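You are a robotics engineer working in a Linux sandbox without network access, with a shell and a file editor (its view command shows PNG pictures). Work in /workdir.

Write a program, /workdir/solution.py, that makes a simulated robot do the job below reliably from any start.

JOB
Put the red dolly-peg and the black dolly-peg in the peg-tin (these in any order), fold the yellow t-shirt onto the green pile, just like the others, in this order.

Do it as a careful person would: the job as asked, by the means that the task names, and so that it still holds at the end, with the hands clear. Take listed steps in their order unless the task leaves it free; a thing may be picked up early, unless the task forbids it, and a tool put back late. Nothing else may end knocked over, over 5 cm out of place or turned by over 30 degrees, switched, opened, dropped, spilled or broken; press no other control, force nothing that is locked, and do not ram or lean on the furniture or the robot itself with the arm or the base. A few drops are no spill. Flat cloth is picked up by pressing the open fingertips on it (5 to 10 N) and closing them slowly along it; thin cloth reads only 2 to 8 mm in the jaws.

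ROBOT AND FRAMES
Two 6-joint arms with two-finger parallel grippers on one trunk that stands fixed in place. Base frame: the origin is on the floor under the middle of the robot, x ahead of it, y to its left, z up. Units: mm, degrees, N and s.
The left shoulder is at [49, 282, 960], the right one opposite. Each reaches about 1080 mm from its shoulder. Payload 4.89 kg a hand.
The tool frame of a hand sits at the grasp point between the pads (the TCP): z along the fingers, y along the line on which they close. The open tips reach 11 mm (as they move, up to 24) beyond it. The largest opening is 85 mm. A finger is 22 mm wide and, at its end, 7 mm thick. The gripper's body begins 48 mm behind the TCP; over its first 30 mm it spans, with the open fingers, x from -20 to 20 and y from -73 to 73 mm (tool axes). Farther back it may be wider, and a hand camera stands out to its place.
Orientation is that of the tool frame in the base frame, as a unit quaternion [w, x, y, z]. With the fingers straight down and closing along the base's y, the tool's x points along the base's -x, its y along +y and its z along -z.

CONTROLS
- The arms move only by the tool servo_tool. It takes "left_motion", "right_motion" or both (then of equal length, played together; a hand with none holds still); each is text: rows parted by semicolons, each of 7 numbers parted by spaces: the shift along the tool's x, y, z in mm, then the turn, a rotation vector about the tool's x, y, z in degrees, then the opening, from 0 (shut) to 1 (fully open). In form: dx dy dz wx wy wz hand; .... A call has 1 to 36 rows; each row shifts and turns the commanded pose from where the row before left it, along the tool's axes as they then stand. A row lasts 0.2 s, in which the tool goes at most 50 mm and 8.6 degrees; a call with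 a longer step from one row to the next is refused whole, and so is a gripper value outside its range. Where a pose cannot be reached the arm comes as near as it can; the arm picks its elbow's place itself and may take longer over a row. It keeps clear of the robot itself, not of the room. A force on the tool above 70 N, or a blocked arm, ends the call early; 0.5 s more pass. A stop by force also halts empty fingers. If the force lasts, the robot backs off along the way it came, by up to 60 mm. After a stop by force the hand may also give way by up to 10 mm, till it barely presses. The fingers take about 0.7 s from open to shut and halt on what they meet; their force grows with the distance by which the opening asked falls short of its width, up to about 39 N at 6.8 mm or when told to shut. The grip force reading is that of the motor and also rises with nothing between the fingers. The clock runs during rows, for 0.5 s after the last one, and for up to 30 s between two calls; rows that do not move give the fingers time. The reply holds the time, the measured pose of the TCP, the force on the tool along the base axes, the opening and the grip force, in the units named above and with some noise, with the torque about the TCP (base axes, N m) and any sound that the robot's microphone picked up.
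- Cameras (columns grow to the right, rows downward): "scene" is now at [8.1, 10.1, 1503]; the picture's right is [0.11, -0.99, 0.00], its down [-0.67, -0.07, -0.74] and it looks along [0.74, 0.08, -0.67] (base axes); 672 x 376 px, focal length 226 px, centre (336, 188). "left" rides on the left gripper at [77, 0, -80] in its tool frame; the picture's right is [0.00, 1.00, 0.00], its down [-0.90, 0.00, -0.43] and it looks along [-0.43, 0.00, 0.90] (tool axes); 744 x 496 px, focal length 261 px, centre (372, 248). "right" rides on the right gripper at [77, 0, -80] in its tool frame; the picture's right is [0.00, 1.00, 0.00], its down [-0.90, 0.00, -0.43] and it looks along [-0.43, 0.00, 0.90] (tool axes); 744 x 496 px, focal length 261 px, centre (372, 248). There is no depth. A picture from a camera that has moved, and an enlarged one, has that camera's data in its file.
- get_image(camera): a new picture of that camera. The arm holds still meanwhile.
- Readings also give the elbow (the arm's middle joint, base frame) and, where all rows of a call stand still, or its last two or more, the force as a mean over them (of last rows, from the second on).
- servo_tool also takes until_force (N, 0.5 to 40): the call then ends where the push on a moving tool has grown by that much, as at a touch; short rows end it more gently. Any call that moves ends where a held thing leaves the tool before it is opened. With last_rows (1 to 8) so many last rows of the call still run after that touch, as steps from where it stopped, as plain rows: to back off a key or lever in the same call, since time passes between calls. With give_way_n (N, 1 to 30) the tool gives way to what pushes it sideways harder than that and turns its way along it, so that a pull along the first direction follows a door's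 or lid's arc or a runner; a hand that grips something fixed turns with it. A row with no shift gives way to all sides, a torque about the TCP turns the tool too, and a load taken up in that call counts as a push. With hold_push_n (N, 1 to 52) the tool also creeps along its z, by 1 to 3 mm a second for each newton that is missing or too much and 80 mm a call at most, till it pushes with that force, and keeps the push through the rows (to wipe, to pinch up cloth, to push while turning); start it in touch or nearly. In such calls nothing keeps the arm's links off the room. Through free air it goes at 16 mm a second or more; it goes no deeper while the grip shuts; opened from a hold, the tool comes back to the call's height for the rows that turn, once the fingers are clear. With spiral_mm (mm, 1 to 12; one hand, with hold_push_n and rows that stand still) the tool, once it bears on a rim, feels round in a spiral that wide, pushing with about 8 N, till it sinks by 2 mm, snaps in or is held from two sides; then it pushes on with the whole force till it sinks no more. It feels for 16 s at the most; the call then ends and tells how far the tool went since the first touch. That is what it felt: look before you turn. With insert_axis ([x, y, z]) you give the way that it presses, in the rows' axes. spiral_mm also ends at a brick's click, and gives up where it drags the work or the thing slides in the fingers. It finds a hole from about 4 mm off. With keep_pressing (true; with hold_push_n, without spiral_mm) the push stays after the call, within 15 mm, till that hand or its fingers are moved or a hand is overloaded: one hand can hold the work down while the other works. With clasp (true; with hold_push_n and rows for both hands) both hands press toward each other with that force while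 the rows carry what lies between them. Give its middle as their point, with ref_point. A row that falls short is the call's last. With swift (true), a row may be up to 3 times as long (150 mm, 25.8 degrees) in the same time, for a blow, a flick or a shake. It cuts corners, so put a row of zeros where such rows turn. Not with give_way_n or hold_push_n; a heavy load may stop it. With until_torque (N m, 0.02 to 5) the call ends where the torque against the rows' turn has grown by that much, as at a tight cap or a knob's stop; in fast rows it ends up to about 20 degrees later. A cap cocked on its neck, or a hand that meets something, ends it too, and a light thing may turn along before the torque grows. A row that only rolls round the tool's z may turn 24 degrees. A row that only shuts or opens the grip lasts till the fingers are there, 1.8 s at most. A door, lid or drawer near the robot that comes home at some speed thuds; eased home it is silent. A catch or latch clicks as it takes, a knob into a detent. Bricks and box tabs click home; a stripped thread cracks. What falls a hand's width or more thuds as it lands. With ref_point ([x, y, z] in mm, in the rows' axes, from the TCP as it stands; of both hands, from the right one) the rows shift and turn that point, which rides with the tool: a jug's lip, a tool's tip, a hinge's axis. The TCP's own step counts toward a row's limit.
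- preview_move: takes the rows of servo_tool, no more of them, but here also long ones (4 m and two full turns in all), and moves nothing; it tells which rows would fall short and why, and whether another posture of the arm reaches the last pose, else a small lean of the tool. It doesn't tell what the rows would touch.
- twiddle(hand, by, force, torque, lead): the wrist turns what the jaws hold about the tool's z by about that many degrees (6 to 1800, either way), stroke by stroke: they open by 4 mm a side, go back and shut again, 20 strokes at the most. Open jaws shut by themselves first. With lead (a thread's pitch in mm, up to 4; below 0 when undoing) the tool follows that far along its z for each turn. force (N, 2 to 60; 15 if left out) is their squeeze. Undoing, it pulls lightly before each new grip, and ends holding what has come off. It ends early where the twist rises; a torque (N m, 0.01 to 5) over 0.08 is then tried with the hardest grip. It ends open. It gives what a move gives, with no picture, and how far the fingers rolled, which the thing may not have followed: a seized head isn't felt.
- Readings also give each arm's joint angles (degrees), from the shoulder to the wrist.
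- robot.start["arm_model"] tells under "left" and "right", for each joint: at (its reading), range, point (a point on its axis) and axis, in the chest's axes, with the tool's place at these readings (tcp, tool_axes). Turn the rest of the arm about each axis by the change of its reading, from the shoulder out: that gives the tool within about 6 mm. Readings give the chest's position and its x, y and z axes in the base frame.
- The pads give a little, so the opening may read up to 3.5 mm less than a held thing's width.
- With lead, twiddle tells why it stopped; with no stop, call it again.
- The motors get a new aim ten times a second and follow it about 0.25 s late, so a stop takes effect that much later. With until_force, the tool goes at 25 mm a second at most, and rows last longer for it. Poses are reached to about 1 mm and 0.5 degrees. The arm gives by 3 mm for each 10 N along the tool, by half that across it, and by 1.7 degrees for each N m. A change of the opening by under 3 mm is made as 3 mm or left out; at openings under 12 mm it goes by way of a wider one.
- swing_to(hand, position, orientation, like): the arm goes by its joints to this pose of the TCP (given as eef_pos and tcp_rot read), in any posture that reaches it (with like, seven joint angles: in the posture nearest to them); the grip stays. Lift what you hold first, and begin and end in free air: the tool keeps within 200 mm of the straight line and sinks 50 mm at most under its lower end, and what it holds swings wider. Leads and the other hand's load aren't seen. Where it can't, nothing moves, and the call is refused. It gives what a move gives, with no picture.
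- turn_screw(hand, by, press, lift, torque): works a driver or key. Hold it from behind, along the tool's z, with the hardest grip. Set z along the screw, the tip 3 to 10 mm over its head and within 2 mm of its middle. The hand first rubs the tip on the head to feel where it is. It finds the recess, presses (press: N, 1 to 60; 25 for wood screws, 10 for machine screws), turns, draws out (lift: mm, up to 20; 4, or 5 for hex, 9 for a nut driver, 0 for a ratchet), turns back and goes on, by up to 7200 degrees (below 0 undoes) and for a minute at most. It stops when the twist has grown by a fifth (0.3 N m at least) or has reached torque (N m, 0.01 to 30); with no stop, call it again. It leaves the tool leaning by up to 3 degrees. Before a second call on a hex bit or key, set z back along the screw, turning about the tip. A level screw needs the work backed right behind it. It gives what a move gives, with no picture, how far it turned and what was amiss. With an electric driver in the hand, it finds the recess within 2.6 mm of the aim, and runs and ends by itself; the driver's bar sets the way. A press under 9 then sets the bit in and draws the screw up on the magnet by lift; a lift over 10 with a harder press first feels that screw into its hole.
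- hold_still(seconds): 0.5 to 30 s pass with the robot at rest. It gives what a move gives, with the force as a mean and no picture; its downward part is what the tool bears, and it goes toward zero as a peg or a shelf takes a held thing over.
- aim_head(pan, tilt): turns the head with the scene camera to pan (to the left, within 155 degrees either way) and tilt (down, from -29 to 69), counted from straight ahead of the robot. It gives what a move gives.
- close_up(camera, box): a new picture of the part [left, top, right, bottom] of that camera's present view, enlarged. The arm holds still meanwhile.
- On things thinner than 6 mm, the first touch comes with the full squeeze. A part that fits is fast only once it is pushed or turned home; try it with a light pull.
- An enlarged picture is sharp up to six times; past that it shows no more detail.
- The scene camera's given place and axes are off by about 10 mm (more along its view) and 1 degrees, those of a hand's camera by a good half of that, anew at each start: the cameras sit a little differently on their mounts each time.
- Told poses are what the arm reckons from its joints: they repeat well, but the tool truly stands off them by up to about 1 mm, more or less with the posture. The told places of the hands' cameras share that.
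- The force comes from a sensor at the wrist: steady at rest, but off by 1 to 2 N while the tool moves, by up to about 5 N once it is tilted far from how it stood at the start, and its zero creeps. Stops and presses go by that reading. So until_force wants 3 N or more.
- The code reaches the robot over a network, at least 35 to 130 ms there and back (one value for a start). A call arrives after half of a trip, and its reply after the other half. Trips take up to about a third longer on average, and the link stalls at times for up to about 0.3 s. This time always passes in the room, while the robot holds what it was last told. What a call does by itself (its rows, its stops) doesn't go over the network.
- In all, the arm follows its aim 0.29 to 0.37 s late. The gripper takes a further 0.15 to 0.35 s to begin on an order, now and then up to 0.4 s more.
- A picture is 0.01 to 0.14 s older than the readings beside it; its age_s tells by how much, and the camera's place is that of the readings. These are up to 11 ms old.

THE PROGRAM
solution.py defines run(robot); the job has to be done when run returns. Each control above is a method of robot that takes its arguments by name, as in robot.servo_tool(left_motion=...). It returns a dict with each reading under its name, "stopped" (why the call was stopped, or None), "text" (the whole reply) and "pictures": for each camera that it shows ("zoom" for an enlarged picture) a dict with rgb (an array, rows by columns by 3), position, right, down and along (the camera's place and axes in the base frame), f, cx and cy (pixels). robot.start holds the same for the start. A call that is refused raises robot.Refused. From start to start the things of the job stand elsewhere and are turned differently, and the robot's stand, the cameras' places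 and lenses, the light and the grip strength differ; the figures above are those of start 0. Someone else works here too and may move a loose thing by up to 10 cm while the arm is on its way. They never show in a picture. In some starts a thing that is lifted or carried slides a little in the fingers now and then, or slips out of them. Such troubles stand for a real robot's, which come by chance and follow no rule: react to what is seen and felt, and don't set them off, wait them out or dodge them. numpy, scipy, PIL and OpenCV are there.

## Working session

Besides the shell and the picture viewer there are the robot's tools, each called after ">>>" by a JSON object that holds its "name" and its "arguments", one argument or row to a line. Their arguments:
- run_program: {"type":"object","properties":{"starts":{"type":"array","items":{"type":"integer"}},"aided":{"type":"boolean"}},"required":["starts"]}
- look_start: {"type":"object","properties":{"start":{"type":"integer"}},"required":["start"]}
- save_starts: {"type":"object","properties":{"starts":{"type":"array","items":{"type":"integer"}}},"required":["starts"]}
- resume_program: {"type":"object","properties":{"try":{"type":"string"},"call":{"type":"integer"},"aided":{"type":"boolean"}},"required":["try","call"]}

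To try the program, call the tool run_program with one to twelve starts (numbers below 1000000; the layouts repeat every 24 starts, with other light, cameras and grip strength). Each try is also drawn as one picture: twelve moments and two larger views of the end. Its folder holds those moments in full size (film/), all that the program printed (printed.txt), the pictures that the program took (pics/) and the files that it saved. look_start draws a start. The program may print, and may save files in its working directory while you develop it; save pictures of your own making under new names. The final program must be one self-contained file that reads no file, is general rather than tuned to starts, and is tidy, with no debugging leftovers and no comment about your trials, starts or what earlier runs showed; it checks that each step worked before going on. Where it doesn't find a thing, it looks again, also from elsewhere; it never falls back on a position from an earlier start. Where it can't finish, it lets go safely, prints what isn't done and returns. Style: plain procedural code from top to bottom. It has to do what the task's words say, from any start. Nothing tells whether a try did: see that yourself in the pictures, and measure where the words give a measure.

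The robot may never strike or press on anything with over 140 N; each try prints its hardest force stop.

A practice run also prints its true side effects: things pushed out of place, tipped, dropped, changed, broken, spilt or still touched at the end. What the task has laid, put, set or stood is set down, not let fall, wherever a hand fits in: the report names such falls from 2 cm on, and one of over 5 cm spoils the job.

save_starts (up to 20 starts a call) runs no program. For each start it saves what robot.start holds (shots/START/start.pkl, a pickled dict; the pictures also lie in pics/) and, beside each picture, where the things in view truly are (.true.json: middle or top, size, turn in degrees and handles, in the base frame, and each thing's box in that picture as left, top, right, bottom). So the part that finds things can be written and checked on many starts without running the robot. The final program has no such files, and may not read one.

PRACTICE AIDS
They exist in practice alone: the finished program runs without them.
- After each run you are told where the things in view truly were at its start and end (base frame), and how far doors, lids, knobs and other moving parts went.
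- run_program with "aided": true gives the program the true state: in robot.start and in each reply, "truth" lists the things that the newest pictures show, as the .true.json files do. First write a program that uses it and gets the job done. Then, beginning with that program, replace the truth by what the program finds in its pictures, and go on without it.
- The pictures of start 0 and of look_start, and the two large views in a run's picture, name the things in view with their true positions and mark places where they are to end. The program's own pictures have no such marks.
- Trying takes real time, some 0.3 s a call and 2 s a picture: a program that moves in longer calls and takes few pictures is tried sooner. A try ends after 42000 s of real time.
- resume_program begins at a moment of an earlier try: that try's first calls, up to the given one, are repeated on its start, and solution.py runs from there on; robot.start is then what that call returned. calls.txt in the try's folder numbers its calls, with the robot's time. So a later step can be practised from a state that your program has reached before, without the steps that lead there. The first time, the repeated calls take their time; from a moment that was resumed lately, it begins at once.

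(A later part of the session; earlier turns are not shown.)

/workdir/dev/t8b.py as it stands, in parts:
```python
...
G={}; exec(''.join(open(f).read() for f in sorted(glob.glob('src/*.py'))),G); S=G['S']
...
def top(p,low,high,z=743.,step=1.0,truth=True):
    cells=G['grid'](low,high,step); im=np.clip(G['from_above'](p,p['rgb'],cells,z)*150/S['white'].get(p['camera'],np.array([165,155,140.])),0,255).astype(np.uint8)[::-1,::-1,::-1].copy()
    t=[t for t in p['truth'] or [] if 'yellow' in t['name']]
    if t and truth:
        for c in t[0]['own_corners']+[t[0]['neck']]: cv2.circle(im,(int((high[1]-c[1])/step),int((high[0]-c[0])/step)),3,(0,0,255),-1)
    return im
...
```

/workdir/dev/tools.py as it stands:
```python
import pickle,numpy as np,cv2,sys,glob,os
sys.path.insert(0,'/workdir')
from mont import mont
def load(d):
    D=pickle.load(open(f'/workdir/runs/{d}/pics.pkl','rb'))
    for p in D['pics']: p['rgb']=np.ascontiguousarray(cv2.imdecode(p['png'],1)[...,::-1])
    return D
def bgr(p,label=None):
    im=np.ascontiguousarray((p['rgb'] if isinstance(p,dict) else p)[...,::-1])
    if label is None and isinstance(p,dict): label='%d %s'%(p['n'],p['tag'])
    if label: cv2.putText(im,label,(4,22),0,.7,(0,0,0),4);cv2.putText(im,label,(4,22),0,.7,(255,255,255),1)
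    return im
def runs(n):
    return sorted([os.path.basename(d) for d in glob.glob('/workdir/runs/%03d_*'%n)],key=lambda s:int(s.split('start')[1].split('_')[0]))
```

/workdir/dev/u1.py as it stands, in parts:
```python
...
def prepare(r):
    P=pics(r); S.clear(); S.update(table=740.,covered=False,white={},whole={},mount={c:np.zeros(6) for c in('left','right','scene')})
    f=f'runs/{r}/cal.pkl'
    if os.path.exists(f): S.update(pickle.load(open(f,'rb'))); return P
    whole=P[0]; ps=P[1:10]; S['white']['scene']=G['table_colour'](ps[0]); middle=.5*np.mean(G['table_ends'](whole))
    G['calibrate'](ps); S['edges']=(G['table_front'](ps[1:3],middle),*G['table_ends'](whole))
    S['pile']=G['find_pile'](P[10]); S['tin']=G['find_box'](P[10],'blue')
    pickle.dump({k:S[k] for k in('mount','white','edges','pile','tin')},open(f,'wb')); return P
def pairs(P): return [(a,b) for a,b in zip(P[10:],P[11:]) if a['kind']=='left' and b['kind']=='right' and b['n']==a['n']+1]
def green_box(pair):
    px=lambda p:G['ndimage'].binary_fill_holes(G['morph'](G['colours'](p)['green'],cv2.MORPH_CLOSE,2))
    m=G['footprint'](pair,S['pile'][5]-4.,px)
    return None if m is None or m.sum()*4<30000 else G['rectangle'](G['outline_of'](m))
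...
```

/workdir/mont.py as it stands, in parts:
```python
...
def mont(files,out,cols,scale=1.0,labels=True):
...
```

```bash
cd /workdir && sed -n 1390,1803p solution.py
```

```text
            held = laid = None
            continue
        for turn in (30.0, -30.0, 60.0, -60.0, 90.0):
            if plan is None:
                step, by_hem, plan = "tips", False, plan_hold(far_tips(seen, turn), 20.0, False)[1]
        apart = hold_up(plan) if plan and pinch(plan, 33.0 if by_hem else 32.0) else None
        if apart is None:
            set_down()
        laid = apart and lay_out(apart, by_hem)
        held = laid and step
        tries += by_hem
    raise GiveUp("the shirt could not be spread out")


# ---------------------------------------------------------------- sliding and turning the pile

def look_at_pile():
    """Find the pile anew from above; once the shirt covers it, that counts as a part of it, at the offset first seen."""
    def pixels(picture):
        green = morph(colours(picture)["green"] | (S["covered"] & cloth_pixels(picture)), cv2.MORPH_CLOSE, 2)
        return ndimage.binary_fill_holes(green)

    pile = S["pile"].copy()
    for middle in pile[1] + np.array([0.0, 200.0, -200.0]):
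        mask = footprint(look_down(middle), pile[5] - 4.0, pixels)
        if mask is not None and mask.sum() * CELL ** 2 > 0.8 * pile[3] * pile[4]:
            middle, length, width, turn = rectangle(outline_of(mask))
            turn = wrap(turn - pile[2], 180 if length > width + 20 else 90)
            if S["covered"]:
                S["offset"] = S["offset"] or (np.clip(to_shirt([*pile[:3], 0.0], middle), -25, 25), np.clip(turn, -8, 8))
                pile[2] += turn - S["offset"][1]
                pile[:2] = to_table([*middle, pile[2], 0.0], -S["offset"][0])
            else:
                S["offset"] = None
                pile[:5] = *middle, pile[2] + turn, length, width
            S["pile"] = pile
            S.setdefault("home", pile)
            return pile
    raise GiveUp("the pile was not found")


def push_pile(shift, turn):
    """Push the pile with two fingertips low on one of its sides, as nearly by a shift and a turn as that side allows."""
    pile = S["pile"]
    turn = np.clip(turn, -np.linalg.norm(shift) / 6, np.linalg.norm(shift) / 6)
    quarters = round(wrap(heading(shift) - pile[2] - turn / 2) / 90)
    inward = pile[2] + 90 * quarters
    slant = np.clip(wrap(heading(shift) - inward - turn / 2), -26.0, 26.0)
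    way = direction(inward + turn / 2 + slant)
    depth, side = pile[3:5][::-1 if quarters % 2 else 1] / 2
    aside = np.clip(-depth * np.tan(np.radians(slant)) - depth ** 2 * np.radians(turn) / (shift @ way), 62 - side, side - 62)
    stations = [(0.0, 28.0, 110.0), (0.0, 28.0, 4.0)] + [(share, 0.0, 4.0) for share in (0.0, 0.25, 0.5, 0.75, 1.0)]
    stations += [(1.0, 26.0, 8.0), (1.0, 30.0, 110.0)]
    for part, pitch, hand, flip in itertools.product((1.0, 0.5, 0.25), (22.0, 10.0, 0.0), HANDS[::-1], (1, -1)):
        poses = []
        for share, gap, height in stations:
            facing = direction(inward + part * share * turn)
            spot = pile[:2] + part * share * (shift @ way) * way - (depth + 4.0 + gap) * facing + aside * leftward(facing)
            poses.append(tips_at(spot, height, tool(heading(flip * facing), flip * pitch), FULL_OPENING))
        if all(possible(hand, pose, ["tin"]) for pose in poses):
            travel({hand: poses[0], OTHER[hand]: parked(OTHER[hand])})
            move({hand: poses[1:]}, speed=130.0)
            S["pile"] = pile + part * np.array([*(shift @ way) * way, turn, 0, 0, 0])
            return True
    return False


def twisting_way(hand, inward, stroke, pitch, flip):
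    """Waypoints on which shut fingertips push low on one side of the pile, near its corner, and go round with it."""
    pile = S["pile"]
    depth, side = pile[3:5][::-1 if round((inward - pile[2]) / 90) % 2 else 1] / 2
    stations = [(0.0, 26.0, 100.0), (0.0, 26.0, 4.0)] + [(share, 0.0, 4.0) for share in np.linspace(0.0, 1.0, 9)]
    way = []
    for share, gap, height in stations + [(1.0, 24.0, 8.0), (1.0, 28.0, 100.0)]:
        facing = direction(inward + share * (stroke + 3.0 * np.sign(stroke)))
        spot = pile[:2] - (depth + 8.0 + gap) * facing - np.sign(stroke) * (side - 35.0) * leftward(facing)
        way.append(carried(hand, spot, height, tool(heading(flip * facing), flip * pitch), 0.0))
        fingers = way[-1][1][:, 2]
        if not possible(hand, way[-1], ["tin"]) or fingers[:2] @ facing < 0.15 or fingers[2] > -0.8:
            return None
    return way if np.abs(np.diff([posture(hand, *pose[:2])[1] for pose in way])).max() < 90 else None


def turn_pile(turn):
    """Twist the pile on the spot between both hands, by as much of a turn as the arms allow in one stroke."""
    pile = S["pile"]
    for stroke in np.sign(turn) * np.array([size for size in (abs(turn), *range(120, 0, -10)) if size <= min(abs(turn), 120)]):
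        for inward in pile[2] + np.arange(0.0, 360.0, 90.0):
            options = [[way for pitch in (20.0, 10.0) for flip in (1, -1)
                        for way in [twisting_way(hand, inward + 90 * (1 - SIDE[hand]), stroke, pitch, flip)] if way] for hand in HANDS]
            for ways in itertools.product(*options):
                if arms_gap(*([arm_balls(hand, *pose[:2]) for pose in way] for hand, way in zip(HANDS, ways))) > 55:
                    travel({hand: way[0] for hand, way in zip(HANDS, ways)})
                    move({hand: way[1:] for hand, way in zip(HANDS, ways)}, speed=130.0)
                    S["pile"] = pile + np.array([0, 0, stroke, 0, 0, 0])
                    return True
    return False


def slide_pile(goal, tolerance):
    """Slide the pile to a goal (x, y, heading); tell whether it stands there."""
    for pushes in range(6):
        pile = look_at_pile()
        if np.linalg.norm(goal[:2] - pile[:2]) < tolerance:
            return True
        if pushes == 5 or not push_pile(goal[:2] - pile[:2], wrap(goal[2] - pile[2])):
            return False


def face_pile(goal):
    """Turn the pile, long turns anticlockwise, till its collars point along a heading; tell whether they do."""
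    for strokes in range(7):
        turn = wrap(goal - S["pile"][2] - 60.0) + 60.0
        if abs(turn) < 8.0:
            return True
        if strokes == 6 or not (turn_pile(turn) or (turn > 120 and turn_pile(turn - 360.0))):
            return False
        look_at_pile()


def make_room():
    """Slide the pile aside if it stands where the shirt is to be spread."""
    pile, y = S["pile"], max(-435.0, S["edges"][1] + 135)
    if pile[1] > y + 35:
        slide_pile(np.array([min(pile[0], S["edges"][0] + 190), y, pile[2]]), 35.0)


def fetch_pile(y):
    """Slide the pile to a y near the table's edge, where both hands reach it, and turn its collars to the robot."""
    slide_pile(np.array([S["edges"][0] + 150, y, S["pile"][2]]), 25.0)
    if not face_pile(180.0) and abs(wrap(S["pile"][2] - 180.0)) > 20:
        raise GiveUp("the pile could not be turned")


def pile_is_home(distance=45.0, turn=25.0):
    home = S.get("home", S["pile"])
    return np.linalg.norm(S["pile"][:2] - home[:2]) < distance and abs(wrap(S["pile"][2] - home[2])) < turn


def return_pile():
    """Turn and slide the pile back to how it stood."""
    look_at_pile()
    for _ in range(2):
        if abs(wrap(S["home"][2] - S["pile"][2])) > 15:
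            face_pile(S["home"][2])
        slide_pile(S["home"], 20.0)
        if pile_is_home(30.0, 18.0):
            return


# ---------------------------------------------------------------- folding the shirt

FOLDED_HALF_WIDTH, FOLD_FROM_EDGE = 91.0, 171.0
SHOULDER_ACROSS, SHOULDER_INSET, SHOULDER_OPENING = 73.0, 10.0, 38.0


def fold_job(spot, target, closing, tilt):
    """The job that turns cloth over from a spot to a target, with the fingers tilting back by some degrees on the way."""
    span = target - spot
    peak = max(0.45 * np.linalg.norm(span) - 12.0, 28.0)
    arc = ((0.06, 0.2), (0.25, 0.6), (0.5, 1.0), (0.75, 0.6), (0.92, 0.25), (1.0, 0.0))
    return job(spot, closing, [stop(spot + share * span, 12.0 + rise * peak, 0.0, -tilt * (k + 1) / len(arc) * unit(span))
                               for k, (share, rise) in enumerate(arc)], 0.5)


def side_spot(seen, lie, side, up, depth):
    """The spot at a depth inside the outline that lies farthest to one side of the shirt, at a place along its length."""
    spots = seen["spots"][value_at(seen["inside"], seen["spots"]) >= depth]
    local = to_shirt(lie, spots)
    return spots[np.argmax(side * local[:, 0] - 20.0 * np.maximum(np.abs(local[:, 1] - up) - 4.0, 0.0))]


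def end_spot(seen, lie, across, end, depth):
    """The spot at a depth inside the outline that lies farthest to the hem (-1) or the collar (1), at a place across the shirt."""
    return side_spot(seen, np.array([*lie[:2], lie[2] + 90, 0.0]), -end, across, depth)


def side_edges(seen, lie, ups):
    """How far the outline reaches to the shirt's right and left at places along its length."""
    local = to_shirt(lie, seen["outline"])
    bands = [local[np.abs(local[:, 1] - up) < 6, 0] for up in ups]
    return np.array([(band.min(), band.max()) if len(band) else (0.0, 0.0) for band in bands])


def measure_folded(seen, turn, span):
    """The lie of a shirt with folded sides, whose heading is about the given one: (x, y, heading, 0, length, width)."""
    ups = np.arange(-span - 10.0, span + 1.0, 10.0)
    for _ in range(2):
        lie = np.array([*seen["middle"], turn, 0.0])
        edges = side_edges(seen, lie, ups)
        slope, centre = np.polyfit(ups, edges.mean(1), 1)
        turn += np.degrees(np.arctan(slope))
    local = to_shirt(lie, seen["outline"]) - (centre, 0.0)
    behind = local[(np.abs(local[:, 0]) < 60) & (local[:, 1] < 0), 1]
    start = np.median(behind) if len(behind) else local[:, 1].min()
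    return np.array([*to_table(lie, (centre, start)), turn, 0.0, local[:, 1].max() - start, np.diff(edges).mean()])


def fold_side(seen, lie, side, slack):
    """Turn one side of the shirt, with its sleeve, over onto its back; return what is seen then, if the fold is straight."""
    for _ in range(2):
        for sleeve_up in (305.0, 280.0, 255.0):
            jobs = []
            for up, depth, crease in ((max(32.0, lie[5] + 19.0), 9.0, 96.0), (sleeve_up, 10.0, 99.0)):
                spot = side_spot(seen, lie, side, up, depth)
                across, up = to_shirt(lie, spot)
                if side * across > crease + 25:
                    jobs.append(fold_job(spot, to_table(lie, (2 * side * crease - across, up)), lie[2] + 90, 50.0))
            plan = plan_jobs(*jobs)[1] if jobs else None
            if plan:
                break
        if plan is None:
            return None
        carry(plan, 30.0)
        seen = look_at_shirt(seen["middle"][1], 8.0)
        edge = side * side_edges(seen, lie, np.linspace(lie[5] + 35, 370, 9))[:, int(side > 0)]
        if np.abs(edge - FOLDED_HALF_WIDTH).max() < 20.0 * slack:
            return seen
    return None


def pull_hem(seen, turn):
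    """Pull the narrow strip by its hem till that stands out over the table's edge; return what is seen then, if it does."""
    for _ in range(2):
        strip = measure_folded(seen, turn, 140.0)
        end = np.array([S["edges"][0] - 8.0, to_table(strip, (0.0, 280.0))[1]])
        jobs = []
        for across in (-64.0, 64.0):
            spot, target = end_spot(seen, strip, across, -1, 7.0), end + (0.0, across)
            jobs.append(job(spot, strip[2], [stop(spot + share * (target - spot), 10.0, -share * wrap(strip[2]), (share * 40.0, 0.0))
                                             for share in (0.3, 1.0)], 0.5))
        carry(plan_jobs(*jobs)[1], 34.0, thickness=1.5, speed=90.0)
        seen = look_at_shirt(seen["middle"][1], 8.0)
        hem = [end_spot(seen, measure_folded(seen, 0.0, 130.0), across, -1, 2.0)[0] - S["edges"][0] for across in (-64.0, 64.0)]
        if max(hem) < 0.0:
            return seen
        if min(hem) < -10.0:
            break
    return None


def fold_top(seen):
    """Turn the strip's upper half over by its shoulders, till they too stand out over the edge; return what is seen then."""
    for _ in range(2):
        strip = measure_folded(seen, 0.0, 130.0)
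        if strip[4] < 0.85 * BODY_LENGTH:
            break
        ahead = direction(strip[2])
        end = strip[:2] - (strip[0] - S["edges"][0] + 13.0) / ahead[0] * ahead
        jobs = []
        for side in (-1, 1):
            spot = end_spot(seen, strip, side * SHOULDER_ACROSS, 1, SHOULDER_INSET)
            jobs.append(fold_job(spot, end + to_shirt(strip, spot)[0] * leftward(ahead), strip[2] + 22.0 * side, 50.0))
        plan = plan_jobs(*jobs)[1]
        carry(plan, SHOULDER_OPENING, least=2.4)
        seen = look_at_shirt(seen["middle"][1], 14.0)
    return seen


def face_flaw(seen, lie):
    """How far a folded shirt is from being smooth, with its print showing in the middle; 1 is the most that will do."""
    body = seen["spots"][value_at(seen["inside"], seen["spots"]) > 8]
    if len(seen["print"]) < 150 or len(body) == 0:
        return np.inf
    return max(abs(to_shirt(lie, seen["print"])[:, 0].mean()) / 20.0, np.percentile(value_at(seen["height"], body), 90) / 41.0)


def good_packet(seen, slack):
    """The lie of the folded shirt at the table's edge, if it is square and of the right size."""
    packet = measure_folded(seen, 180.0, 50.0)
    widest = np.abs(to_shirt(packet, seen["outline"])[:, 0]).max()
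    flaws = (abs(packet[0] - S["edges"][0] - FOLD_FROM_EDGE) / 18.0, abs(packet[5] - 186.0) / 17.0, abs(wrap(packet[2] - 180.0)) / 9.0,
             (widest - FOLDED_HALF_WIDTH) / 20.0, face_flaw(seen, packet))
    return packet if max(flaws) < slack else None


def fold_on_table(slack):
    """Spread the shirt face down, fold its sides in and its upper half down; return the lie of the packet, or None."""
    seen, lie = spread_shirt()
    for side in (1, -1):
        seen = seen and fold_side(seen, lie, side, slack)
    seen = seen and pull_hem(seen, lie[2])
    return seen and good_packet(fold_top(seen), slack)


# ---------------------------------------------------------------- laying the shirt on the pile

def scoop(hand, spot, height, opening, turn):
    """A waypoint with the fingers nearly level and one over the other, the pad of the lower tip at a spot and a height."""
    rotation = tool(turn - 14.0 * SIDE[hand], 70.0) @ spin(UP, 90.0 * SIDE[hand])
    upward = rotation[:, 1] * np.sign(rotation[2, 1])
    return above(spot, height) - tip_reach(opening) * rotation[:, 2] + opening / 2 * upward, rotation, opening


def scoops(middle, height, opening, turn=0.0):
    """Such waypoints for both hands, side by side."""
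    return {hand: scoop(hand, middle + SIDE[hand] * 70.0 * direction(turn + 90), height, opening, turn) for hand in HANDS}


def grip_packet(packet):
    """Take all layers of the folded shirt where they stand out over the table's edge; return where, or None."""
    spot = to_table(packet, (0.0, (S["edges"][0] - 9.0 - packet[0]) / direction(packet[2])[0]))
    behind = spot - (38.0, 0.0)
    travel(scoops(behind, 90.0, FULL_OPENING))
    if not move(through(scoops(behind, -50.0, FULL_OPENING), scoops(spot, -50.0, FULL_OPENING)), 130.0):
        closing = ((-46, 72), (-38, 62), (-28, 52), (-18, 42), (-9, 32), (-3, 26), (0, 20), (1, 14), (1, 0), (1, 0), (1, 0))
        play(through(*[scoops(spot, height, opening) for height, opening in closing]))
        if all(map(holds_cloth, HANDS)):
            return spot
        set_opening(dict.fromkeys(HANDS, 26.0))
    move(through(scoops(behind - (15.0, 0.0), -5.0, 26.0), scoops(behind - (15.0, 0.0), 90.0, 26.0)), 130.0)
    return None


def lay_on_pile(packet, start):
    """Lift the gripped shirt by its collar end, lower its fold onto that of the pile and draw it down; tell whether that was done."""
    pile, top = S["pile"], S["pile"][5] + 2.0
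    length, lifted = np.linalg.norm(packet[:2] - start), 0.4 * (packet[:2] - start)
    high = top + length + 45.0
    lifting = through(scoops(start, 25.0, 0.0), scoops(start + 0.5 * lifted, 0.6 * length, 0.0), scoops(start + lifted, high, 0.0))
    if move(lifting, 150.0) or not all(map(holds_cloth, HANDS)) or hanging_shirt()[0] > length + 60:
        set_down()
        return False
    skew = wrap(packet[2] - 180.0)
    turn = wrap(pile[2] - 180.0) - 0.7 * skew + 1.0

    def over_pile(near, up, opening):
        aside = 0.7 * np.sin(np.radians(skew)) * max(length - near, 0.0)
        return scoops(to_table([*pile[:3], 0.0], (aside, near - 111.0)), top + up, opening, turn)

    stops = [(-10.0, high - top), (-10.0, length)]
    stops += [(near * length, up * length) for near, up in ((0.05, 0.85), (0.3, 0.7), (0.58, 0.5), (0.84, 0.27), (0.96, 0.14))]
    rows = path(through(*[over_pile(near, up, 0.0) for near, up in stops + [(length, 12.0)]]), 150.0)
    leaving = [over_pile(length + back, 12.0 + up, 22.0)
               for back, up in ((0, 0), (0, 0), (8, 0), (25, 0), (50, 5), (65, 30), (70, 70))]
    if play({hand: rows[hand] + [step[hand] for step in leaving] for hand in HANDS}):
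        set_down()
        return False
    S["covered"] = True
    return True


def lies_neatly(slack):
    """Whether the shirt lies smooth and face up on the pile, flush with the others on all four sides."""
    pile = S["pile"]
    seen = look_at_shirt(pile[1], 14.0, pile[5] + 2.0)
    lie = [*pile[:3], 0.0]
    local = to_shirt(lie, seen["outline"])
    beyond = np.array([local.max(0), -local.min(0)]) - (pile[4] / 2 + 5.5, pile[3] / 2 + 7.0)
    flaws = beyond.max() / 13.0, -beyond.min() / 20.0, np.abs(beyond.sum(0)).max() / 22.0, face_flaw(seen, lie)
    return max(flaws) < slack


def fold_onto_pile(again, slack):
    """Fold the shirt, lay it on the pile and put that back; tell whether the shirt then lies neatly."""
    if again:
        shake_out()
        S["covered"] = False
    make_room()
    packet = fold_on_table(slack)
    if packet is None:
        return False
    fetch_pile(min(packet[1] - 275.0, -250.0))
    for _ in range(2):
        packet = good_packet(look_at_shirt(packet[1], 14.0), slack + 0.2)
        if packet is None:
            return False
        start = grip_packet(packet)
        if start is not None:
            break
    if start is None or not lay_on_pile(packet, start) or not lies_neatly(slack):
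        return False
    return_pile()
    return lies_neatly(slack + 0.4)


# ---------------------------------------------------------------- the job

def free_hands():
    """Lay down what the hands hold and park them."""
    set_down()
    travel({hand: parked(hand) for hand in HANDS})


def guarded(step, *arguments):
    """The result of a step; where it cannot be finished, None, with the hands freed."""
    try:
        return step(*arguments)
    except (GiveUp, S["robot"].Refused) as reason:
        print("Stopped:", reason)
        if step is not free_hands:
            guarded(free_hands)
        return None


def run(robot):
    begin(robot)
    pegs_in, folded = [], False
    if guarded(survey):
        guarded(put_pegs_in_tin, pegs_in)
        for attempt, slack in enumerate((1.0, 1.1, 1.3, 2.0)):
            folded = guarded(fold_onto_pile, attempt > 0, slack)
            if folded:
                break
        if not pile_is_home():
            guarded(return_pile)
        if not pile_is_home():
            print("Not done: the green pile is not back in its place.")
    guarded(free_hands)
    for colour in PEG_COLOURS:
        if colour not in pegs_in:
            print("Not done: the %s peg is not in the tin." % colour)
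    if not folded:
        print("Not done: the yellow t-shirt does not lie neatly folded on the pile.")
```

```bash
cd /workdir && ls runs/018_start121 && ls runs/018_start121/film | head -20 && ls dev && for f in runs/018_start121/*.txt runs/018_start121/*.json; do echo "== $f"; head -c 1500 $f; done
```

```text
cal.pkl
calls.txt
film
film.png
pics
printed.txt
solution.py
00_0s.png
01_26s.png
02_46s.png
03_73s.png
04_90s.png
05_118s.png
06_139s.png
07_180s.png
08_214s.png
09_279s.png
10_335s.png
11_393s.png
bak016
bak017
bak018
cloth.py
col.py
col2.py
dbg.py
e1.py
e10.py
e11.py
e12.py
e13.py
e14.py
e2.py
e3.py
e4.py
e5.py
e6.py
e7.py
e8.py
e9.py
fake.py
jit.py
joints.py
l1.py
l10.py
l11.py
l12.py
l2.py
l3.py
l4.py
l5.py
l6.py
l7.py
l8.py
l9.py
lay24.py
lib0.py
lint.py
mkstates.py
old2_d_cloth.py
old3_e_cloth.py
old3_f_fold.py
old4_e_cloth.py
old4_f_fold.py
old5_e_cloth.py
old5_f_fold.py
old_d_cloth.py
pinches.py
states.pkl
t10.py
t11.py
t12.py
t13.py
t14.py
t15.py
t16.py
t17.py
t18.py
t19.py
t20.py
t21.py
t22.py
t23.py
t24.py
t25.py
t26.py
t27.py
t28.py
t29.py
t30.py
t31.py
t7.py
t7b.py
t7c.py
t7d.py
t7e.py
t8.py
t8b.py
t8c.py
t9.py
t9b.py
t9c.py
t_cal.py
t_cloth.py
t_e5.py
t_lay.py
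t_peg.py
t_peg2.py
t_peg3.py
t_pile.py
times.py
tools.py
u1.py
u2.py
u3.py
u4.py
u5.py
u6.py
world.py
== runs/018_start121/calls.txt
1 1.1 s aim_head
2 3.5 s servo_tool
3 3.6 s get_image
4 3.7 s close_up
5 6.1 s servo_tool
6 7.2 s hold_still
7 7.3 s get_image
8 7.4 s get_image
9 9.0 s servo_tool
10 10.1 s hold_still
11 10.2 s get_image
12 10.3 s get_image
13 12.5 s servo_tool
14 13.6 s hold_still
15 13.7 s get_image
16 13.8 s get_image
17 15.4 s servo_tool
18 16.5 s hold_still
19 16.6 s get_image
20 16.8 s get_image
21 25.8 s servo_tool
22 25.9 s close_up
23 26.4 s close_up
24 26.6 s close_up
25 30.7 s servo_tool
26 30.8 s get_image
27 32.8 s servo_tool
28 34.3 s servo_tool
29 35.7 s servo_tool
30 37.2 s servo_tool
31 40.7 s servo_tool
32 40.8 s get_image
33 43.5 s servo_tool
34 46.3 s servo_tool
35 47.6 s servo_tool
36 50.0 s servo_tool
37 52.0 s servo_tool
38 52.1 s get_image
39 52.3 s close_up
40 55.5 s servo_tool
41 55.5 s close_up
42 55.8 s close_up
43 60.8 s servo_tool
44 60.9 s get_image
45 62.9 s servo_tool
46 64.4 s servo_tool
47 66.0 s servo_tool
48 67.5 s servo_tool
49 70.0 s servo_tool
50 70.1 s get_image
51 73.0 s servo_tool
52 75.7 s servo_tool
53 77.1 s servo_tool
54 79.4 s servo_tool
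55 81.2 s servo_tool
56 81.3 s get_image
57 81.4 s close_up
58 84.6 s servo_tool
59 86.4 s servo_tool
60 86.5 s close_up
61 89.7 s servo_tool
62 89.8 s get_image
63 89.9 s get_image
64 94.4 s servo_tool
65 98.8 s servo_tool
66 104.3 s servo_tool
67 108.2 s servo_tool
68 108.2 s close_up
69 110.8 s servo_tool
70 110.9 s get_image
71 111.0 s get_image
72 113.5 s servo_tool
73 117.6 s servo_tool
74 121.3 s servo_t== runs/018_start121/printed.txt
== runs/018_start121/*.jsonhead: cannot open 'runs/018_start121/*.json' for reading: No such file or directory
```

```bash
cd /workdir && cat dev/u1.py dev/u2.py dev/u4.py; ls start0 start0/pics shots | head -60
```

```text
import sys; sys.path.insert(0,'dev')
from t8b import *
import json,re,multiprocessing as mp
G['say']=G['tag']=G['dev_look']=lambda *a:0
def pics(r):
    out=[]
    for f in sorted(glob.glob(f'runs/{r}/pics/*.png')):
        n,c=os.path.basename(f)[:-4].split('_'); j=json.load(open(f[:-4]+'.json'))
        p={k:np.array(v) if isinstance(v,list) else v for k,v in j.items()}
        p.update(rgb=np.ascontiguousarray(cv2.imread(f)[...,::-1]),n=int(n),kind=c,truth=None,camera=c if c!='zoom' else 'scene' if p['position'][2]>1400 else 'right'); out.append(p)
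    return [p for p in out if p['n']]
def prepare(r):
    P=pics(r); S.clear(); S.update(table=740.,covered=False,white={},whole={},mount={c:np.zeros(6) for c in('left','right','scene')})
    f=f'runs/{r}/cal.pkl'
    if os.path.exists(f): S.update(pickle.load(open(f,'rb'))); return P
    whole=P[0]; ps=P[1:10]; S['white']['scene']=G['table_colour'](ps[0]); middle=.5*np.mean(G['table_ends'](whole))
    G['calibrate'](ps); S['edges']=(G['table_front'](ps[1:3],middle),*G['table_ends'](whole))
    S['pile']=G['find_pile'](P[10]); S['tin']=G['find_box'](P[10],'blue')
    pickle.dump({k:S[k] for k in('mount','white','edges','pile','tin')},open(f,'wb')); return P
def pairs(P): return [(a,b) for a,b in zip(P[10:],P[11:]) if a['kind']=='left' and b['kind']=='right' and b['n']==a['n']+1]
def green_box(pair):
    px=lambda p:G['ndimage'].binary_fill_holes(G['morph'](G['colours'](p)['green'],cv2.MORPH_CLOSE,2))
    m=G['footprint'](pair,S['pile'][5]-4.,px)
    return None if m is None or m.sum()*4<30000 else G['rectangle'](G['outline_of'](m))
if __name__=='__main__':
    def f(r): prepare(r); return r,S['edges'],S['pile'].round()
    with mp.get_context('fork').Pool(2) as p:
        for x in p.map(f,runs(int(sys.argv[1]))): print(*x)
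from u1 import *
# the yellow outline against the pile as measured just before it was covered
ims=[]
for r in runs(int(sys.argv[1])):
    P=prepare(r); st=pairs(P); boxes=[green_box(s) for s in st]
    lays=[k for k in range(1,len(st)) if boxes[k] is None and boxes[k-1] is not None and abs(G['wrap'](boxes[k-1][3],180))<20 and G['footprint'](st[k],56.) is not None
          and np.linalg.norm(G['table_cells']()[G['footprint'](st[k],56.)].mean(0)-boxes[k-1][0])<40]
    lays=lays or []
    if not lays:
        for k in range(2,len(st)):
            m=G['footprint'](st[k],56.)
            if boxes[k] is None and m is not None:
                prev=[b for b in boxes[:k] if b is not None]
                if prev and np.linalg.norm(G['table_cells']()[m].mean(0)-prev[-1][0])<40 and not(lays and k-lays[-1]<9): lays.append(k)
    for k in lays:
        b=[b for b in boxes[:k] if b is not None][-1]; lie=[*b[0],180+G['wrap'](b[3],180),0.]
        seen=G['describe'](st[k],14.,42.); loc=G['to_shirt'](lie,seen['outline']); mid=loc[np.abs(loc[:,0])<60]
        print(r,'laid #%d'%st[k][0]['n'],'pile %.0fx%.0f'%b[1:3],'across %.0f %.0f'%(loc[:,0].min(),loc[:,0].max()),'along %.0f (median %.0f) %.0f'%(loc[:,1].min(),np.median(mid[mid[:,1]<0,1]),loc[:,1].max()),'print %.0f'%G['to_shirt'](lie,seen['print'])[:,0].mean())
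    seen=G['describe'](st[-1],14.,42.); c,l,w,t=G['rectangle'](seen['outline']); print('      end size %.0f x %.0f  turn %.0f (home %.0f)'%(l,w,t,S['pile'][2]),'h50/90',np.percentile(G['value_at'](seen['height'],seen['spots'][G['value_at'](seen['inside'],seen['spots'])>8]),(50,90)))
    for p in st[-1]:
        im=top(p,c-170,c+169.99,z=786.,step=.85,truth=False); cv2.putText(im,r[4:]+' '+p['camera'],(3,12),0,.45,(0,0,0)); ims.append(im)
mont(ims[:12],'v/a.png',4); mont(ims[12:] or ims,'v/b.png',4)
from u1 import *
from scipy.optimize import minimize
# fit the two green shirts to the green that shows in the last pair of pictures; compare the yellow outline with them
def silhouette(p,pose,z0,z1,k=3):
    box=np.array([*pose,SZ[0],SZ[1],0.]); pts=G['project'](p,np.concatenate([G['box_outline'](box,z) for z in (z0,z1)]))
    return cv2.convexHull(pts.astype(np.float32))[:,0]
def inside(h,px):
    e=np.roll(h,-1,0)-h; n=np.c_[-e[:,1],e[:,0]]; n/=np.linalg.norm(n,axis=1)[:,None]+1e-9
    if ((h.mean(0)-h)*n).sum()<0: n=-n
    return (px@n.T-(h*n).sum(1)).min(1)
SZ=(211.,176.)
def fit(pair,seen,turn):
    c=G['rectangle'](seen['outline'])[0]; data=[]
    for p in pair:
        m=G['colours'](p); y=G['morph'](G['cloth_pixels'](p),cv2.MORPH_DILATE,1); h=cv2.convexHull(G['project'](p,np.concatenate([G['box_outline'](np.array([*c,turn,290,260,0]),z) for z in(0,45)])).astype(np.float32))
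        roi=np.zeros(y.shape,np.uint8); cv2.fillConvexPoly(roi,h.astype(np.int32),1); use=(roi>0)&~y&G['clear_pixels'](p)&(m['green']|(m['light']>.33))
        data.append((p,np.argwhere(use)[:,::-1].astype(float),m['green'][use]))
    def cost(v):
        u,l=v[:3],v[:3]+v[3:]; t=0
        for p,px,g in data:
            d=np.maximum(inside(silhouette(p,u,24,39),px),inside(silhouette(p,l,4,18),px)); t+=np.abs(np.clip(d/1.5+.5,0,1)-g).sum()
        return t+.08*(v[3:]**2*(1,1,4)).sum()+.01*((v[:2]-c)**2).sum()
    best=min((minimize(cost,[*c,turn+d,0,0,0],method='Powell',options=dict(xtol=.1,ftol=1e-3)) for d in(-5,0,5)),key=lambda f:f.fun)
    return best.x
def report(seen,pose):
    loc=G['to_shirt']([*pose,0.],seen['outline']); mid=loc[np.abs(loc[:,0])<60]
    sides=[np.median(loc[(np.abs(loc[:,1])<75)&(s*loc[:,0]>0),0]) for s in(-1,1)]
    return 'sides %4.0f %3.0f (most %4.0f %3.0f) fold %4.0f (most %4.0f) collar %3.0f skew %2.0f'%(*sides,loc[:,0].min(),loc[:,0].max(),np.median(mid[mid[:,1]<0,1]),loc[:,1].min(),loc[:,1].max(),G['wrap'](G['measure_folded'](seen,pose[2],60.)[2]-pose[2]))
def one(r):
    if os.path.exists(f'runs/{r}/pics.pkl'):
        import t9; D,st=t9.stages(r); home=[s for s in st if s[0]['tag']=='home']
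        if not home: return ''
        pair=home[-1]; setup(pair[0],r); g=sorted([t for t in pair[0]['truth']+pair[1]['truth'] if 'folded' in t['name']],key=lambda t:-t['centre'][2])
    else: pair=pairs(prepare(r))[-1]; g=[t for t in [dict(centre=(743,-506,771),yaw=-90)] if r=='018_start138']
    seen=G['describe'](pair,14.,42.); turn=G['measure_folded'](seen,S['pile'][2],60.)[2]; v=fit(pair,seen,turn)
    out='%s upper: %s | lower %s'%(r,report(seen,v[:3]),v[3:].round())
    if g and g[0]['centre'][2]>765: out+='\n%s  true: %s'%(' '*len(r),report(seen,[*g[0]['centre'][:2],g[0]['yaw']+90]))
    return out
if __name__=='__main__':
    with mp.get_context('fork').Pool(2) as p:
        for x in p.map(one,[r for n in sys.argv[1:] for r in runs(int(n))],1):
            if x: print(x)
shots:
0
1
10
11
12
13
14
15
16
17
18
19
2
20
21
22
23
3
4
5
6
7
8
9

start0:
pics

start0/pics:
000_left.json
000_left.png
000_right.json
000_right.png
000_scene.json
000_scene.png
```

```bash
cd /workdir && time python3 dev/u4.py 18 16 17 2>&1 | tail -60; grep -n -A25 '"yellow' shots/0/pics/*scene*.true.json | head -60
```

```text
018_start121 upper: sides -102  93 (most -109  99) fold -101 (most -111) collar 114 skew  8 | lower [ -1. -10.   0.]
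018_start123 upper: sides -105  94 (most -106  95) fold -106 (most -108) collar 108 skew  0 | lower [-8. -3. -4.]
018_start124 upper: sides  -96  96 (most -107 111) fold  -99 (most -114) collar 120 skew 11 | lower [ 0. -4.  0.]
018_start125 upper: sides  -88  99 (most  -92 101) fold -103 (most -105) collar 111 skew -1 | lower [-4. -3. -2.]
018_start128 upper: sides  -95  95 (most -100 100) fold -101 (most -110) collar 112 skew  2 | lower [-9. -3.  1.]
018_start130 upper: sides  -98  88 (most -104 102) fold  -93 (most -107) collar 113 skew  7 | lower [-4.  3. -0.]
018_start131 upper: sides  -93  96 (most  -95  99) fold -104 (most -106) collar 106 skew  1 | lower [ 1. -2. -1.]
018_start134 upper: sides -103 101 (most -114 108) fold -106 (most -114) collar 120 skew 10 | lower [-5. -8. -0.]
018_start135 upper: sides  -98  95 (most -104 106) fold  -98 (most -107) collar 109 skew  4 | lower [-3.  1.  1.]
018_start137 upper: sides  -97  95 (most  -99  99) fold  -99 (most -107) collar 111 skew  2 | lower [-2. -1. -1.]
018_start138 upper: sides  -95 101 (most  -97 103) fold -110 (most -114) collar 108 skew  1 | lower [-2. -2. -0.]
              true: sides -100  96 (most -102  99) fold -109 (most -114) collar 109 skew  1
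018_start142 upper: sides -101  98 (most -103 104) fold -105 (most -112) collar 107 skew  2 | lower [-7. -1.  1.]
016_start3 upper: sides  -99  86 (most -107  92) fold -130 (most -134) collar  85 skew  6 | lower [ 6. -1.  1.]
            true: sides  -96  89 (most -103  92) fold -141 (most -144) collar  72 skew  4
016_start4 upper: sides  -93  94 (most  -96  97) fold -103 (most -107) collar 112 skew  1 | lower [-8. -0.  2.]
            true: sides  -91  95 (most -100  99) fold -100 (most -107) collar 112 skew -4
016_start8 upper: sides -101  89 (most -105  90) fold -125 (most -128) collar  79 skew -1 | lower [ 7. -3.  0.]
            true: sides -100  88 (most -107  91) fold -137 (most -140) collar  67 skew -2
016_start10 upper: sides  -94  81 (most -109  94) fold -123 (most -130) collar  64 skew -3 | lower [-6. -1. -5.]
             true: sides  -94  78 (most -111  92) fold -135 (most -140) collar  51 skew -3
016_start11 upper: sides -101  97 (most -104 100) fold -119 (most -120) collar  95 skew -1 | lower [18.  3. -1.]
             true: sides  -97  94 (most -105 100) fold -138 (most -139) collar  75 skew -2
016_start12 upper: sides  -91  95 (most  -94  99) fold -118 (most -120) collar  93 skew  1 | lower [ 9. -0.  4.]
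             true: sides  -92  92 (most  -96  96) fold -135 (most -137) collar  76 skew  2
016_start14 upper: sides  -95  94 (most  -99  97) fold  -99 (most -110) collar 115 skew  4 | lower [-15.  -7.   1.]
             true: sides  -92  94 (most  -95 100) fold -101 (most -105) collar 114 skew -3
016_start15 upper: sides  -94  95 (most  -96 103) fold  -98 (most -104) collar 106 skew  0 | lower [-2.  2.  0.]
             true: sides  -91 100 (most  -95 102) fold  -97 (most -105) collar 111 skew -3
016_start17 upper: sides  -96  97 (most  -99  98) fold -114 (most -119) collar  97 skew -0 | lower [14.  0. -1.]
             true: sides -102  88 (most -108  93) fold -131 (most -136) collar  85 skew  2
016_start20 upper: sides  -99 104 (most -100 108) fold -117 (most -120) collar  95 skew  3 | lower [2. 1. 1.]
             true: sides -101  98 (most -107 100) fold -130 (most -133) collar  81 skew -2
016_start22 upper: sides  -95  85 (most -109  99) fold -121 (most -129) collar  93 skew  9 | lower [7. 0. 2.]
             true: sides  -93  82 (most -106  97) fold -133 (most -140) collar  78 skew  7
017_start0 upper: sides  -91  86 (most  -95  90) fold  -97 (most -103) collar 111 skew  2 | lower [-4. -1.  0.]
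            true: sides  -89  90 (most  -90  92) fold -100 (most -104) collar 106 skew  1
017_start7 upper: sides  -95  93 (most  -97  98) fold  -99 (most -108) collar 113 skew  1 | lower [-2.  1. -0.]
            true: sides  -92  96 (most  -94 101) fold  -99 (most -108) collar 114 skew  1
017_start9 upper: sides -102  94 (most -109 101) fold  -99 (most -106) collar 108 skew  5 | lower [-6.  2.  5.]
            true: sides  -97  98 (most -102 103) fold  -97 (most -102) collar 109 skew  3
017_start12 upper: sides  -89  94 (most  -92  98) fold  -99 (most -101) collar 111 skew  3 | lower [-7. -3. -1.]
             true: sides  -95  89 (most  -97  93) fold  -97 (most  -99) collar 113 skew  2
017_start13 upper: sides  -95 105 (most -109 123) fold -109 (most -120) collar 127 skew -17 | lower [-3.  7. 11.]
             true: sides  -95  96 (most  -96  98) fold -105 (most -106) collar 108 skew  1
017_start16 upper: sides  -94 101 (most  -99 104) fold  -96 (most -105) collar 101 skew -1 | lower [-6. -9. -5.]
             true: sides  -94 102 (most  -98 106) fold  -91 (most -105) collar 109 skew  3
017_start19 upper: sides  -91  98 (most  -92 101) fold -105 (most -111) collar 107 skew  1 | lower [-0.  2. -2.]
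             true: sides  -94  95 (most  -96 100) fold -100 (most -108) collar 111 skew  3
017_start21 upper: sides  -89 102 (most  -91 107) fold  -94 (most -102) collar 114 skew -2 | lower [-3. -2. -5.]
             true: sides  -94  97 (most  -96  99) fold  -93 (most -100) collar 110 skew  1
017_start23 upper: sides  -89  99 (most  -90 104) fold  -97 (most -105) collar 116 skew -2 | lower [-7. -4. -3.]
             true: sides  -93  95 (most  -94  97) fold  -94 (most  -99) collar 117 skew  0
1:{"time_s": 0.0, "things": [{"name": "red dolly-peg", "centre": [729.0, 54.0, 748.0], "size": [100.0, 16.0, 16.0], "yaw": 180.0, "tilt": 0, "foot_top_z": [740.0, 756.0], "box": [338, 194, 343, 212]}, {"name": "peg tin", "top": [1048.0, -340.0, 744.0], "size": [164.0, 94.0], "yaw": -94.0}, {"name": "black dolly-peg", "centre": [738.0, -31.0, 748.0], "size": [100.0, 16.0, 16.0], "yaw": 94.0, "tilt": 0, "foot_top_z": [740.0, 756.0], "box": [348, 200, 369, 205]}, {"name": "yellow harvest t-shirt", "centre": [835.0, 323.0, 766.0], "corners": [[903.0, 207.0, 747.0], [900.0, 418.0, 748.0], [739.0, 390.0, 745.0], [747.0, 273.0, 763.0]], "top_z": 813.0, "own_corners": [[850.0, 312.0, 741.0], [835.0, 377.0, 741.0], [825.0, 418.0, 745.0], [876.0, 233.0, 741.0]], "lies_open": 0.24, "neck": [869.0, 433.0, 741.0], "box": [262, 171, 314, 198]}, {"name": "folded harvest t-shirt", "centre": [765.0, -362.0, 771.0], "size": [189.0, 229.0, 21.0], "yaw": -101.0, "tilt": 0, "foot_top_z": [761.0, 782.0], "box": [411, 183, 452, 222]}, {"name": "folded harvest t-shirt", "centre": [763.0, -362.0, 750.0], "size": [189.0, 229.0, 21.0], "yaw": -104.0, "tilt": 0, "foot_top_z": [738.0, 762.0], "box": [408, 195, 448, 226]}]}
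real	2m14.744s
user	4m17.166s
sys	0m2.747s
```

View /workdir/runs/018_start124/film.png

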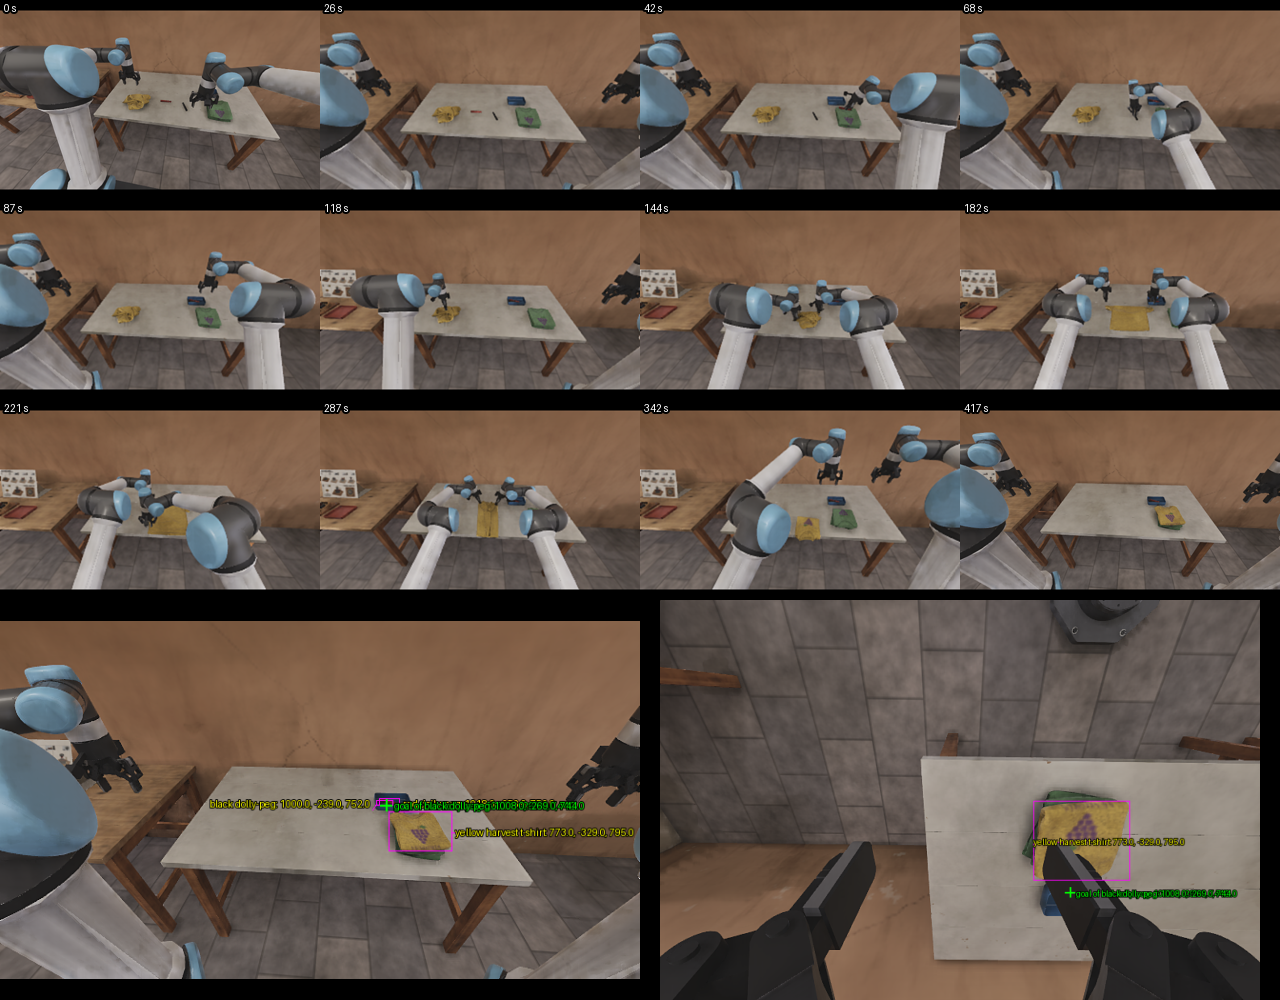

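```bash
cd /workdir && cat dev/u3.py dev/u6.py; cat dev/t8b.py | head -60; for s in 124 134; do echo == $s; tail -62 runs/018_start$s/calls.txt | tr '\n' ';'; echo; ls runs/018_start$s/pics | grep png | tail -30 | tr '\n' ' '; done
```

```text
from u1 import *
r=sys.argv[1]; lo,hi=int(sys.argv[2]),int(sys.argv[3]); P=prepare(r); ims=[]
for a,b in pairs(P):
    if lo<=a['n']<=hi:
        c=np.array([760.,(a['position'][1]+b['position'][1])/2])
        for p in (a,b):
            im=top(p,c-200,c+199.99,z=786.,step=1.25,truth=False); cv2.putText(im,'#%d'%p['n'],(3,12),0,.45,(0,0,0)); ims.append(im)
mont(ims,'v/a.png',4)
from u1 import *
ims=[]
for r in sys.argv[1:]:
    P=prepare(r); st=pairs(P); seen=G['describe'](st[-1],14.,42.); c=G['rectangle'](seen['outline'])[0]
    for pair in (st[-4],st[-1]):
      c=G['rectangle'](G['describe'](pair,14.,42.)['outline'])[0]
      for p in pair:
        q=G['project'](p,np.array([*c,775.])); s=int(p['f']*175/np.linalg.norm(p['position']-[*c,775.])); x,y=q.astype(int)
        im=cv2.resize(p['rgb'][max(y-s,0):y+s,max(x-s,0):x+s,::-1],(360,360),interpolation=cv2.INTER_CUBIC); im=np.clip(255*(im/255.)**.7,0,255).astype(np.uint8)
        cv2.putText(im,r[4:]+' #%d'%p['n'],(3,12),0,.45,(0,0,0)); ims.append(im)
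mont(ims,'v/a.png',4)
import sys; sys.path.insert(0,'dev')
from tools import *
G={}; exec(''.join(open(f).read() for f in sorted(glob.glob('src/*.py'))),G); S=G['S']
def setup(p,r=None):
    S.update(mount=p['mount'],white=p['white'],table=740.0)
    if r:
        l=[l for l in open(f'runs/{r}/log.txt') if 'edges' in l][0]
        import re; v=[np.array(eval(x)) for x in re.findall(r'\[[^\]]*\]',l)[:3]]; S.update(edges=tuple(v[0]),tin=v[1],pile=v[2])
def top(p,low,high,z=743.,step=1.0,truth=True):
    cells=G['grid'](low,high,step); im=np.clip(G['from_above'](p,p['rgb'],cells,z)*150/S['white'].get(p['camera'],np.array([165,155,140.])),0,255).astype(np.uint8)[::-1,::-1,::-1].copy()
    t=[t for t in p['truth'] or [] if 'yellow' in t['name']]
    if t and truth:
        for c in t[0]['own_corners']+[t[0]['neck']]: cv2.circle(im,(int((high[1]-c[1])/step),int((high[0]-c[0])/step)),3,(0,0,255),-1)
    return im
if __name__=='__main__':
    ims=[]
    for r in ('008_start3','008_start5','008_start13'):
        D=load(r); ps=[p for p in D['pics'] if p['camera']!='scene'][-2:]
        for p in ps: setup(p); ims.append(top(p,(580,-270),(1100,290)))
        p=[p for p in D['pics'] if p['tag'].startswith('hold') and p['camera']=='left'][-1]; ims.append(bgr(p)[:,92:652])
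    mont(ims,'v/a.png',3)
== 124
144 305.7 s servo_tool;145 308.8 s servo_tool;146 309.1 s get_image;147 309.2 s get_image;148 312.6 s servo_tool;149 316.6 s servo_tool;150 319.7 s servo_tool;151 319.8 s get_image;152 320.0 s get_image;153 323.4 s servo_tool;154 328.6 s servo_tool;155 331.6 s servo_tool;156 331.7 s get_image;157 331.8 s get_image;158 334.9 s servo_tool;159 339.0 s servo_tool;160 341.5 s servo_tool;161 341.6 s get_image;162 341.8 s get_image;163 343.8 s servo_tool;164 343.9 s get_image;165 344.1 s get_image;166 346.9 s servo_tool;167 349.3 s servo_tool;168 352.3 s servo_tool;169 355.2 s servo_tool;170 355.4 s close_up;171 362.4 s servo_tool;172 365.0 s servo_tool;173 365.1 s get_image;174 365.2 s get_image;175 366.4 s servo_tool;176 366.6 s get_image;177 366.7 s get_image;178 370.1 s servo_tool;179 374.0 s servo_tool;180 376.8 s servo_tool;181 376.9 s get_image;182 377.0 s get_image;183 380.6 s servo_tool;184 386.0 s servo_tool;185 388.8 s servo_tool;186 388.9 s get_image;187 389.0 s get_image;188 392.5 s servo_tool;189 396.9 s servo_tool;190 399.2 s servo_tool;191 399.4 s get_image;192 399.5 s get_image;193 400.6 s servo_tool;194 400.7 s get_image;195 400.9 s get_image;196 404.1 s servo_tool;197 407.5 s servo_tool;198 410.9 s servo_tool;199 410.9 s get_image;200 411.1 s get_image;201 412.3 s servo_tool;202 412.4 s get_image;203 412.5 s get_image;204 413.7 s servo_tool;205 416.7 s servo_tool;
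170_right.png 172_left.png 173_right.png 178_left.png 179_right.png 183_left.png 184_right.png 189_left.png 190_right.png 195_left.png 196_right.png 198_left.png 199_right.png 204_zoom.png 208_left.png 209_right.png 211_left.png 212_right.png 216_left.png 217_right.png 222_left.png 223_right.png 227_left.png 228_right.png 230_left.png 231_right.png 236_left.png 237_right.png 239_left.png 240_right.png == 134
145 301.0 s servo_tool;146 303.9 s servo_tool;147 304.0 s get_image;148 304.1 s get_image;149 307.8 s servo_tool;150 311.5 s servo_tool;151 314.4 s servo_tool;152 314.5 s get_image;153 314.6 s get_image;154 317.9 s servo_tool;155 323.2 s servo_tool;156 326.2 s servo_tool;157 326.2 s get_image;158 326.3 s get_image;159 329.3 s servo_tool;160 333.4 s servo_tool;161 335.9 s servo_tool;162 336.0 s get_image;163 336.1 s get_image;164 338.9 s servo_tool;165 338.9 s get_image;166 339.0 s get_image;167 342.7 s servo_tool;168 345.0 s servo_tool;169 347.9 s servo_tool;170 350.7 s servo_tool;171 350.7 s close_up;172 357.5 s servo_tool;173 360.4 s servo_tool;174 360.4 s get_image;175 360.5 s get_image;176 361.8 s servo_tool;177 361.8 s get_image;178 361.9 s get_image;179 365.1 s servo_tool;180 369.2 s servo_tool;181 372.1 s servo_tool;182 372.2 s get_image;183 372.3 s get_image;184 375.6 s servo_tool;185 380.9 s servo_tool;186 383.9 s servo_tool;187 383.9 s get_image;188 384.0 s get_image;189 387.1 s servo_tool;190 391.2 s servo_tool;191 393.8 s servo_tool;192 393.8 s get_image;193 393.9 s get_image;194 395.0 s servo_tool;195 395.1 s get_image;196 395.2 s get_image;197 399.2 s servo_tool;198 402.9 s servo_tool;199 407.0 s servo_tool;200 407.0 s get_image;201 407.1 s get_image;202 408.2 s servo_tool;203 408.3 s get_image;204 408.6 s get_image;205 409.9 s servo_tool;206 413.7 s servo_tool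;
170_right.png 172_left.png 173_right.png 178_left.png 179_right.png 184_left.png 185_right.png 189_left.png 190_right.png 195_left.png 196_right.png 198_left.png 199_right.png 205_zoom.png 208_left.png 209_right.png 211_left.png 212_right.png 217_left.png 218_right.png 222_left.png 223_right.png 228_left.png 229_right.png 231_left.png 232_right.png 236_left.png 237_right.png 239_left.png 240_right.png 
```

```bash
cd /workdir && cat > dev/u7.py <<'E'
from u1 import *
# enlarged raw views of the pile in the last pairs of a run (the camera nearer to the pile and the other)
r=sys.argv[1]; n=int(sys.argv[2]); P=prepare(r); st=pairs(P)[-n:]; ims=[]
for pair in st:
    px=lambda p:G['ndimage'].binary_fill_holes(G['morph'](G['colours'](p)['green'],cv2.MORPH_CLOSE,2))
    m=G['footprint'](pair,30.,px)
    b=green_box(pair)
    c=b[0] if b is not None else G['rectangle'](G['describe'](pair,14.,42.)['outline'])[0]
    for p in pair:
        im=top(p,c-165,c+164.99,z=775.,step=1.1,truth=False); im=np.clip(255*(im/255.)**.7,0,255).astype(np.uint8)
        cv2.putText(im,r[4:]+' #%d'%p['n'],(3,12),0,.45,(0,0,0)); ims.append(im)
mont(ims,sys.argv[3],6)
E
python3 dev/u7.py 018_start124 14 v/a.png & python3 dev/u7.py 018_start134 14 v/b.png; wait
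```

```text
(no output)
```

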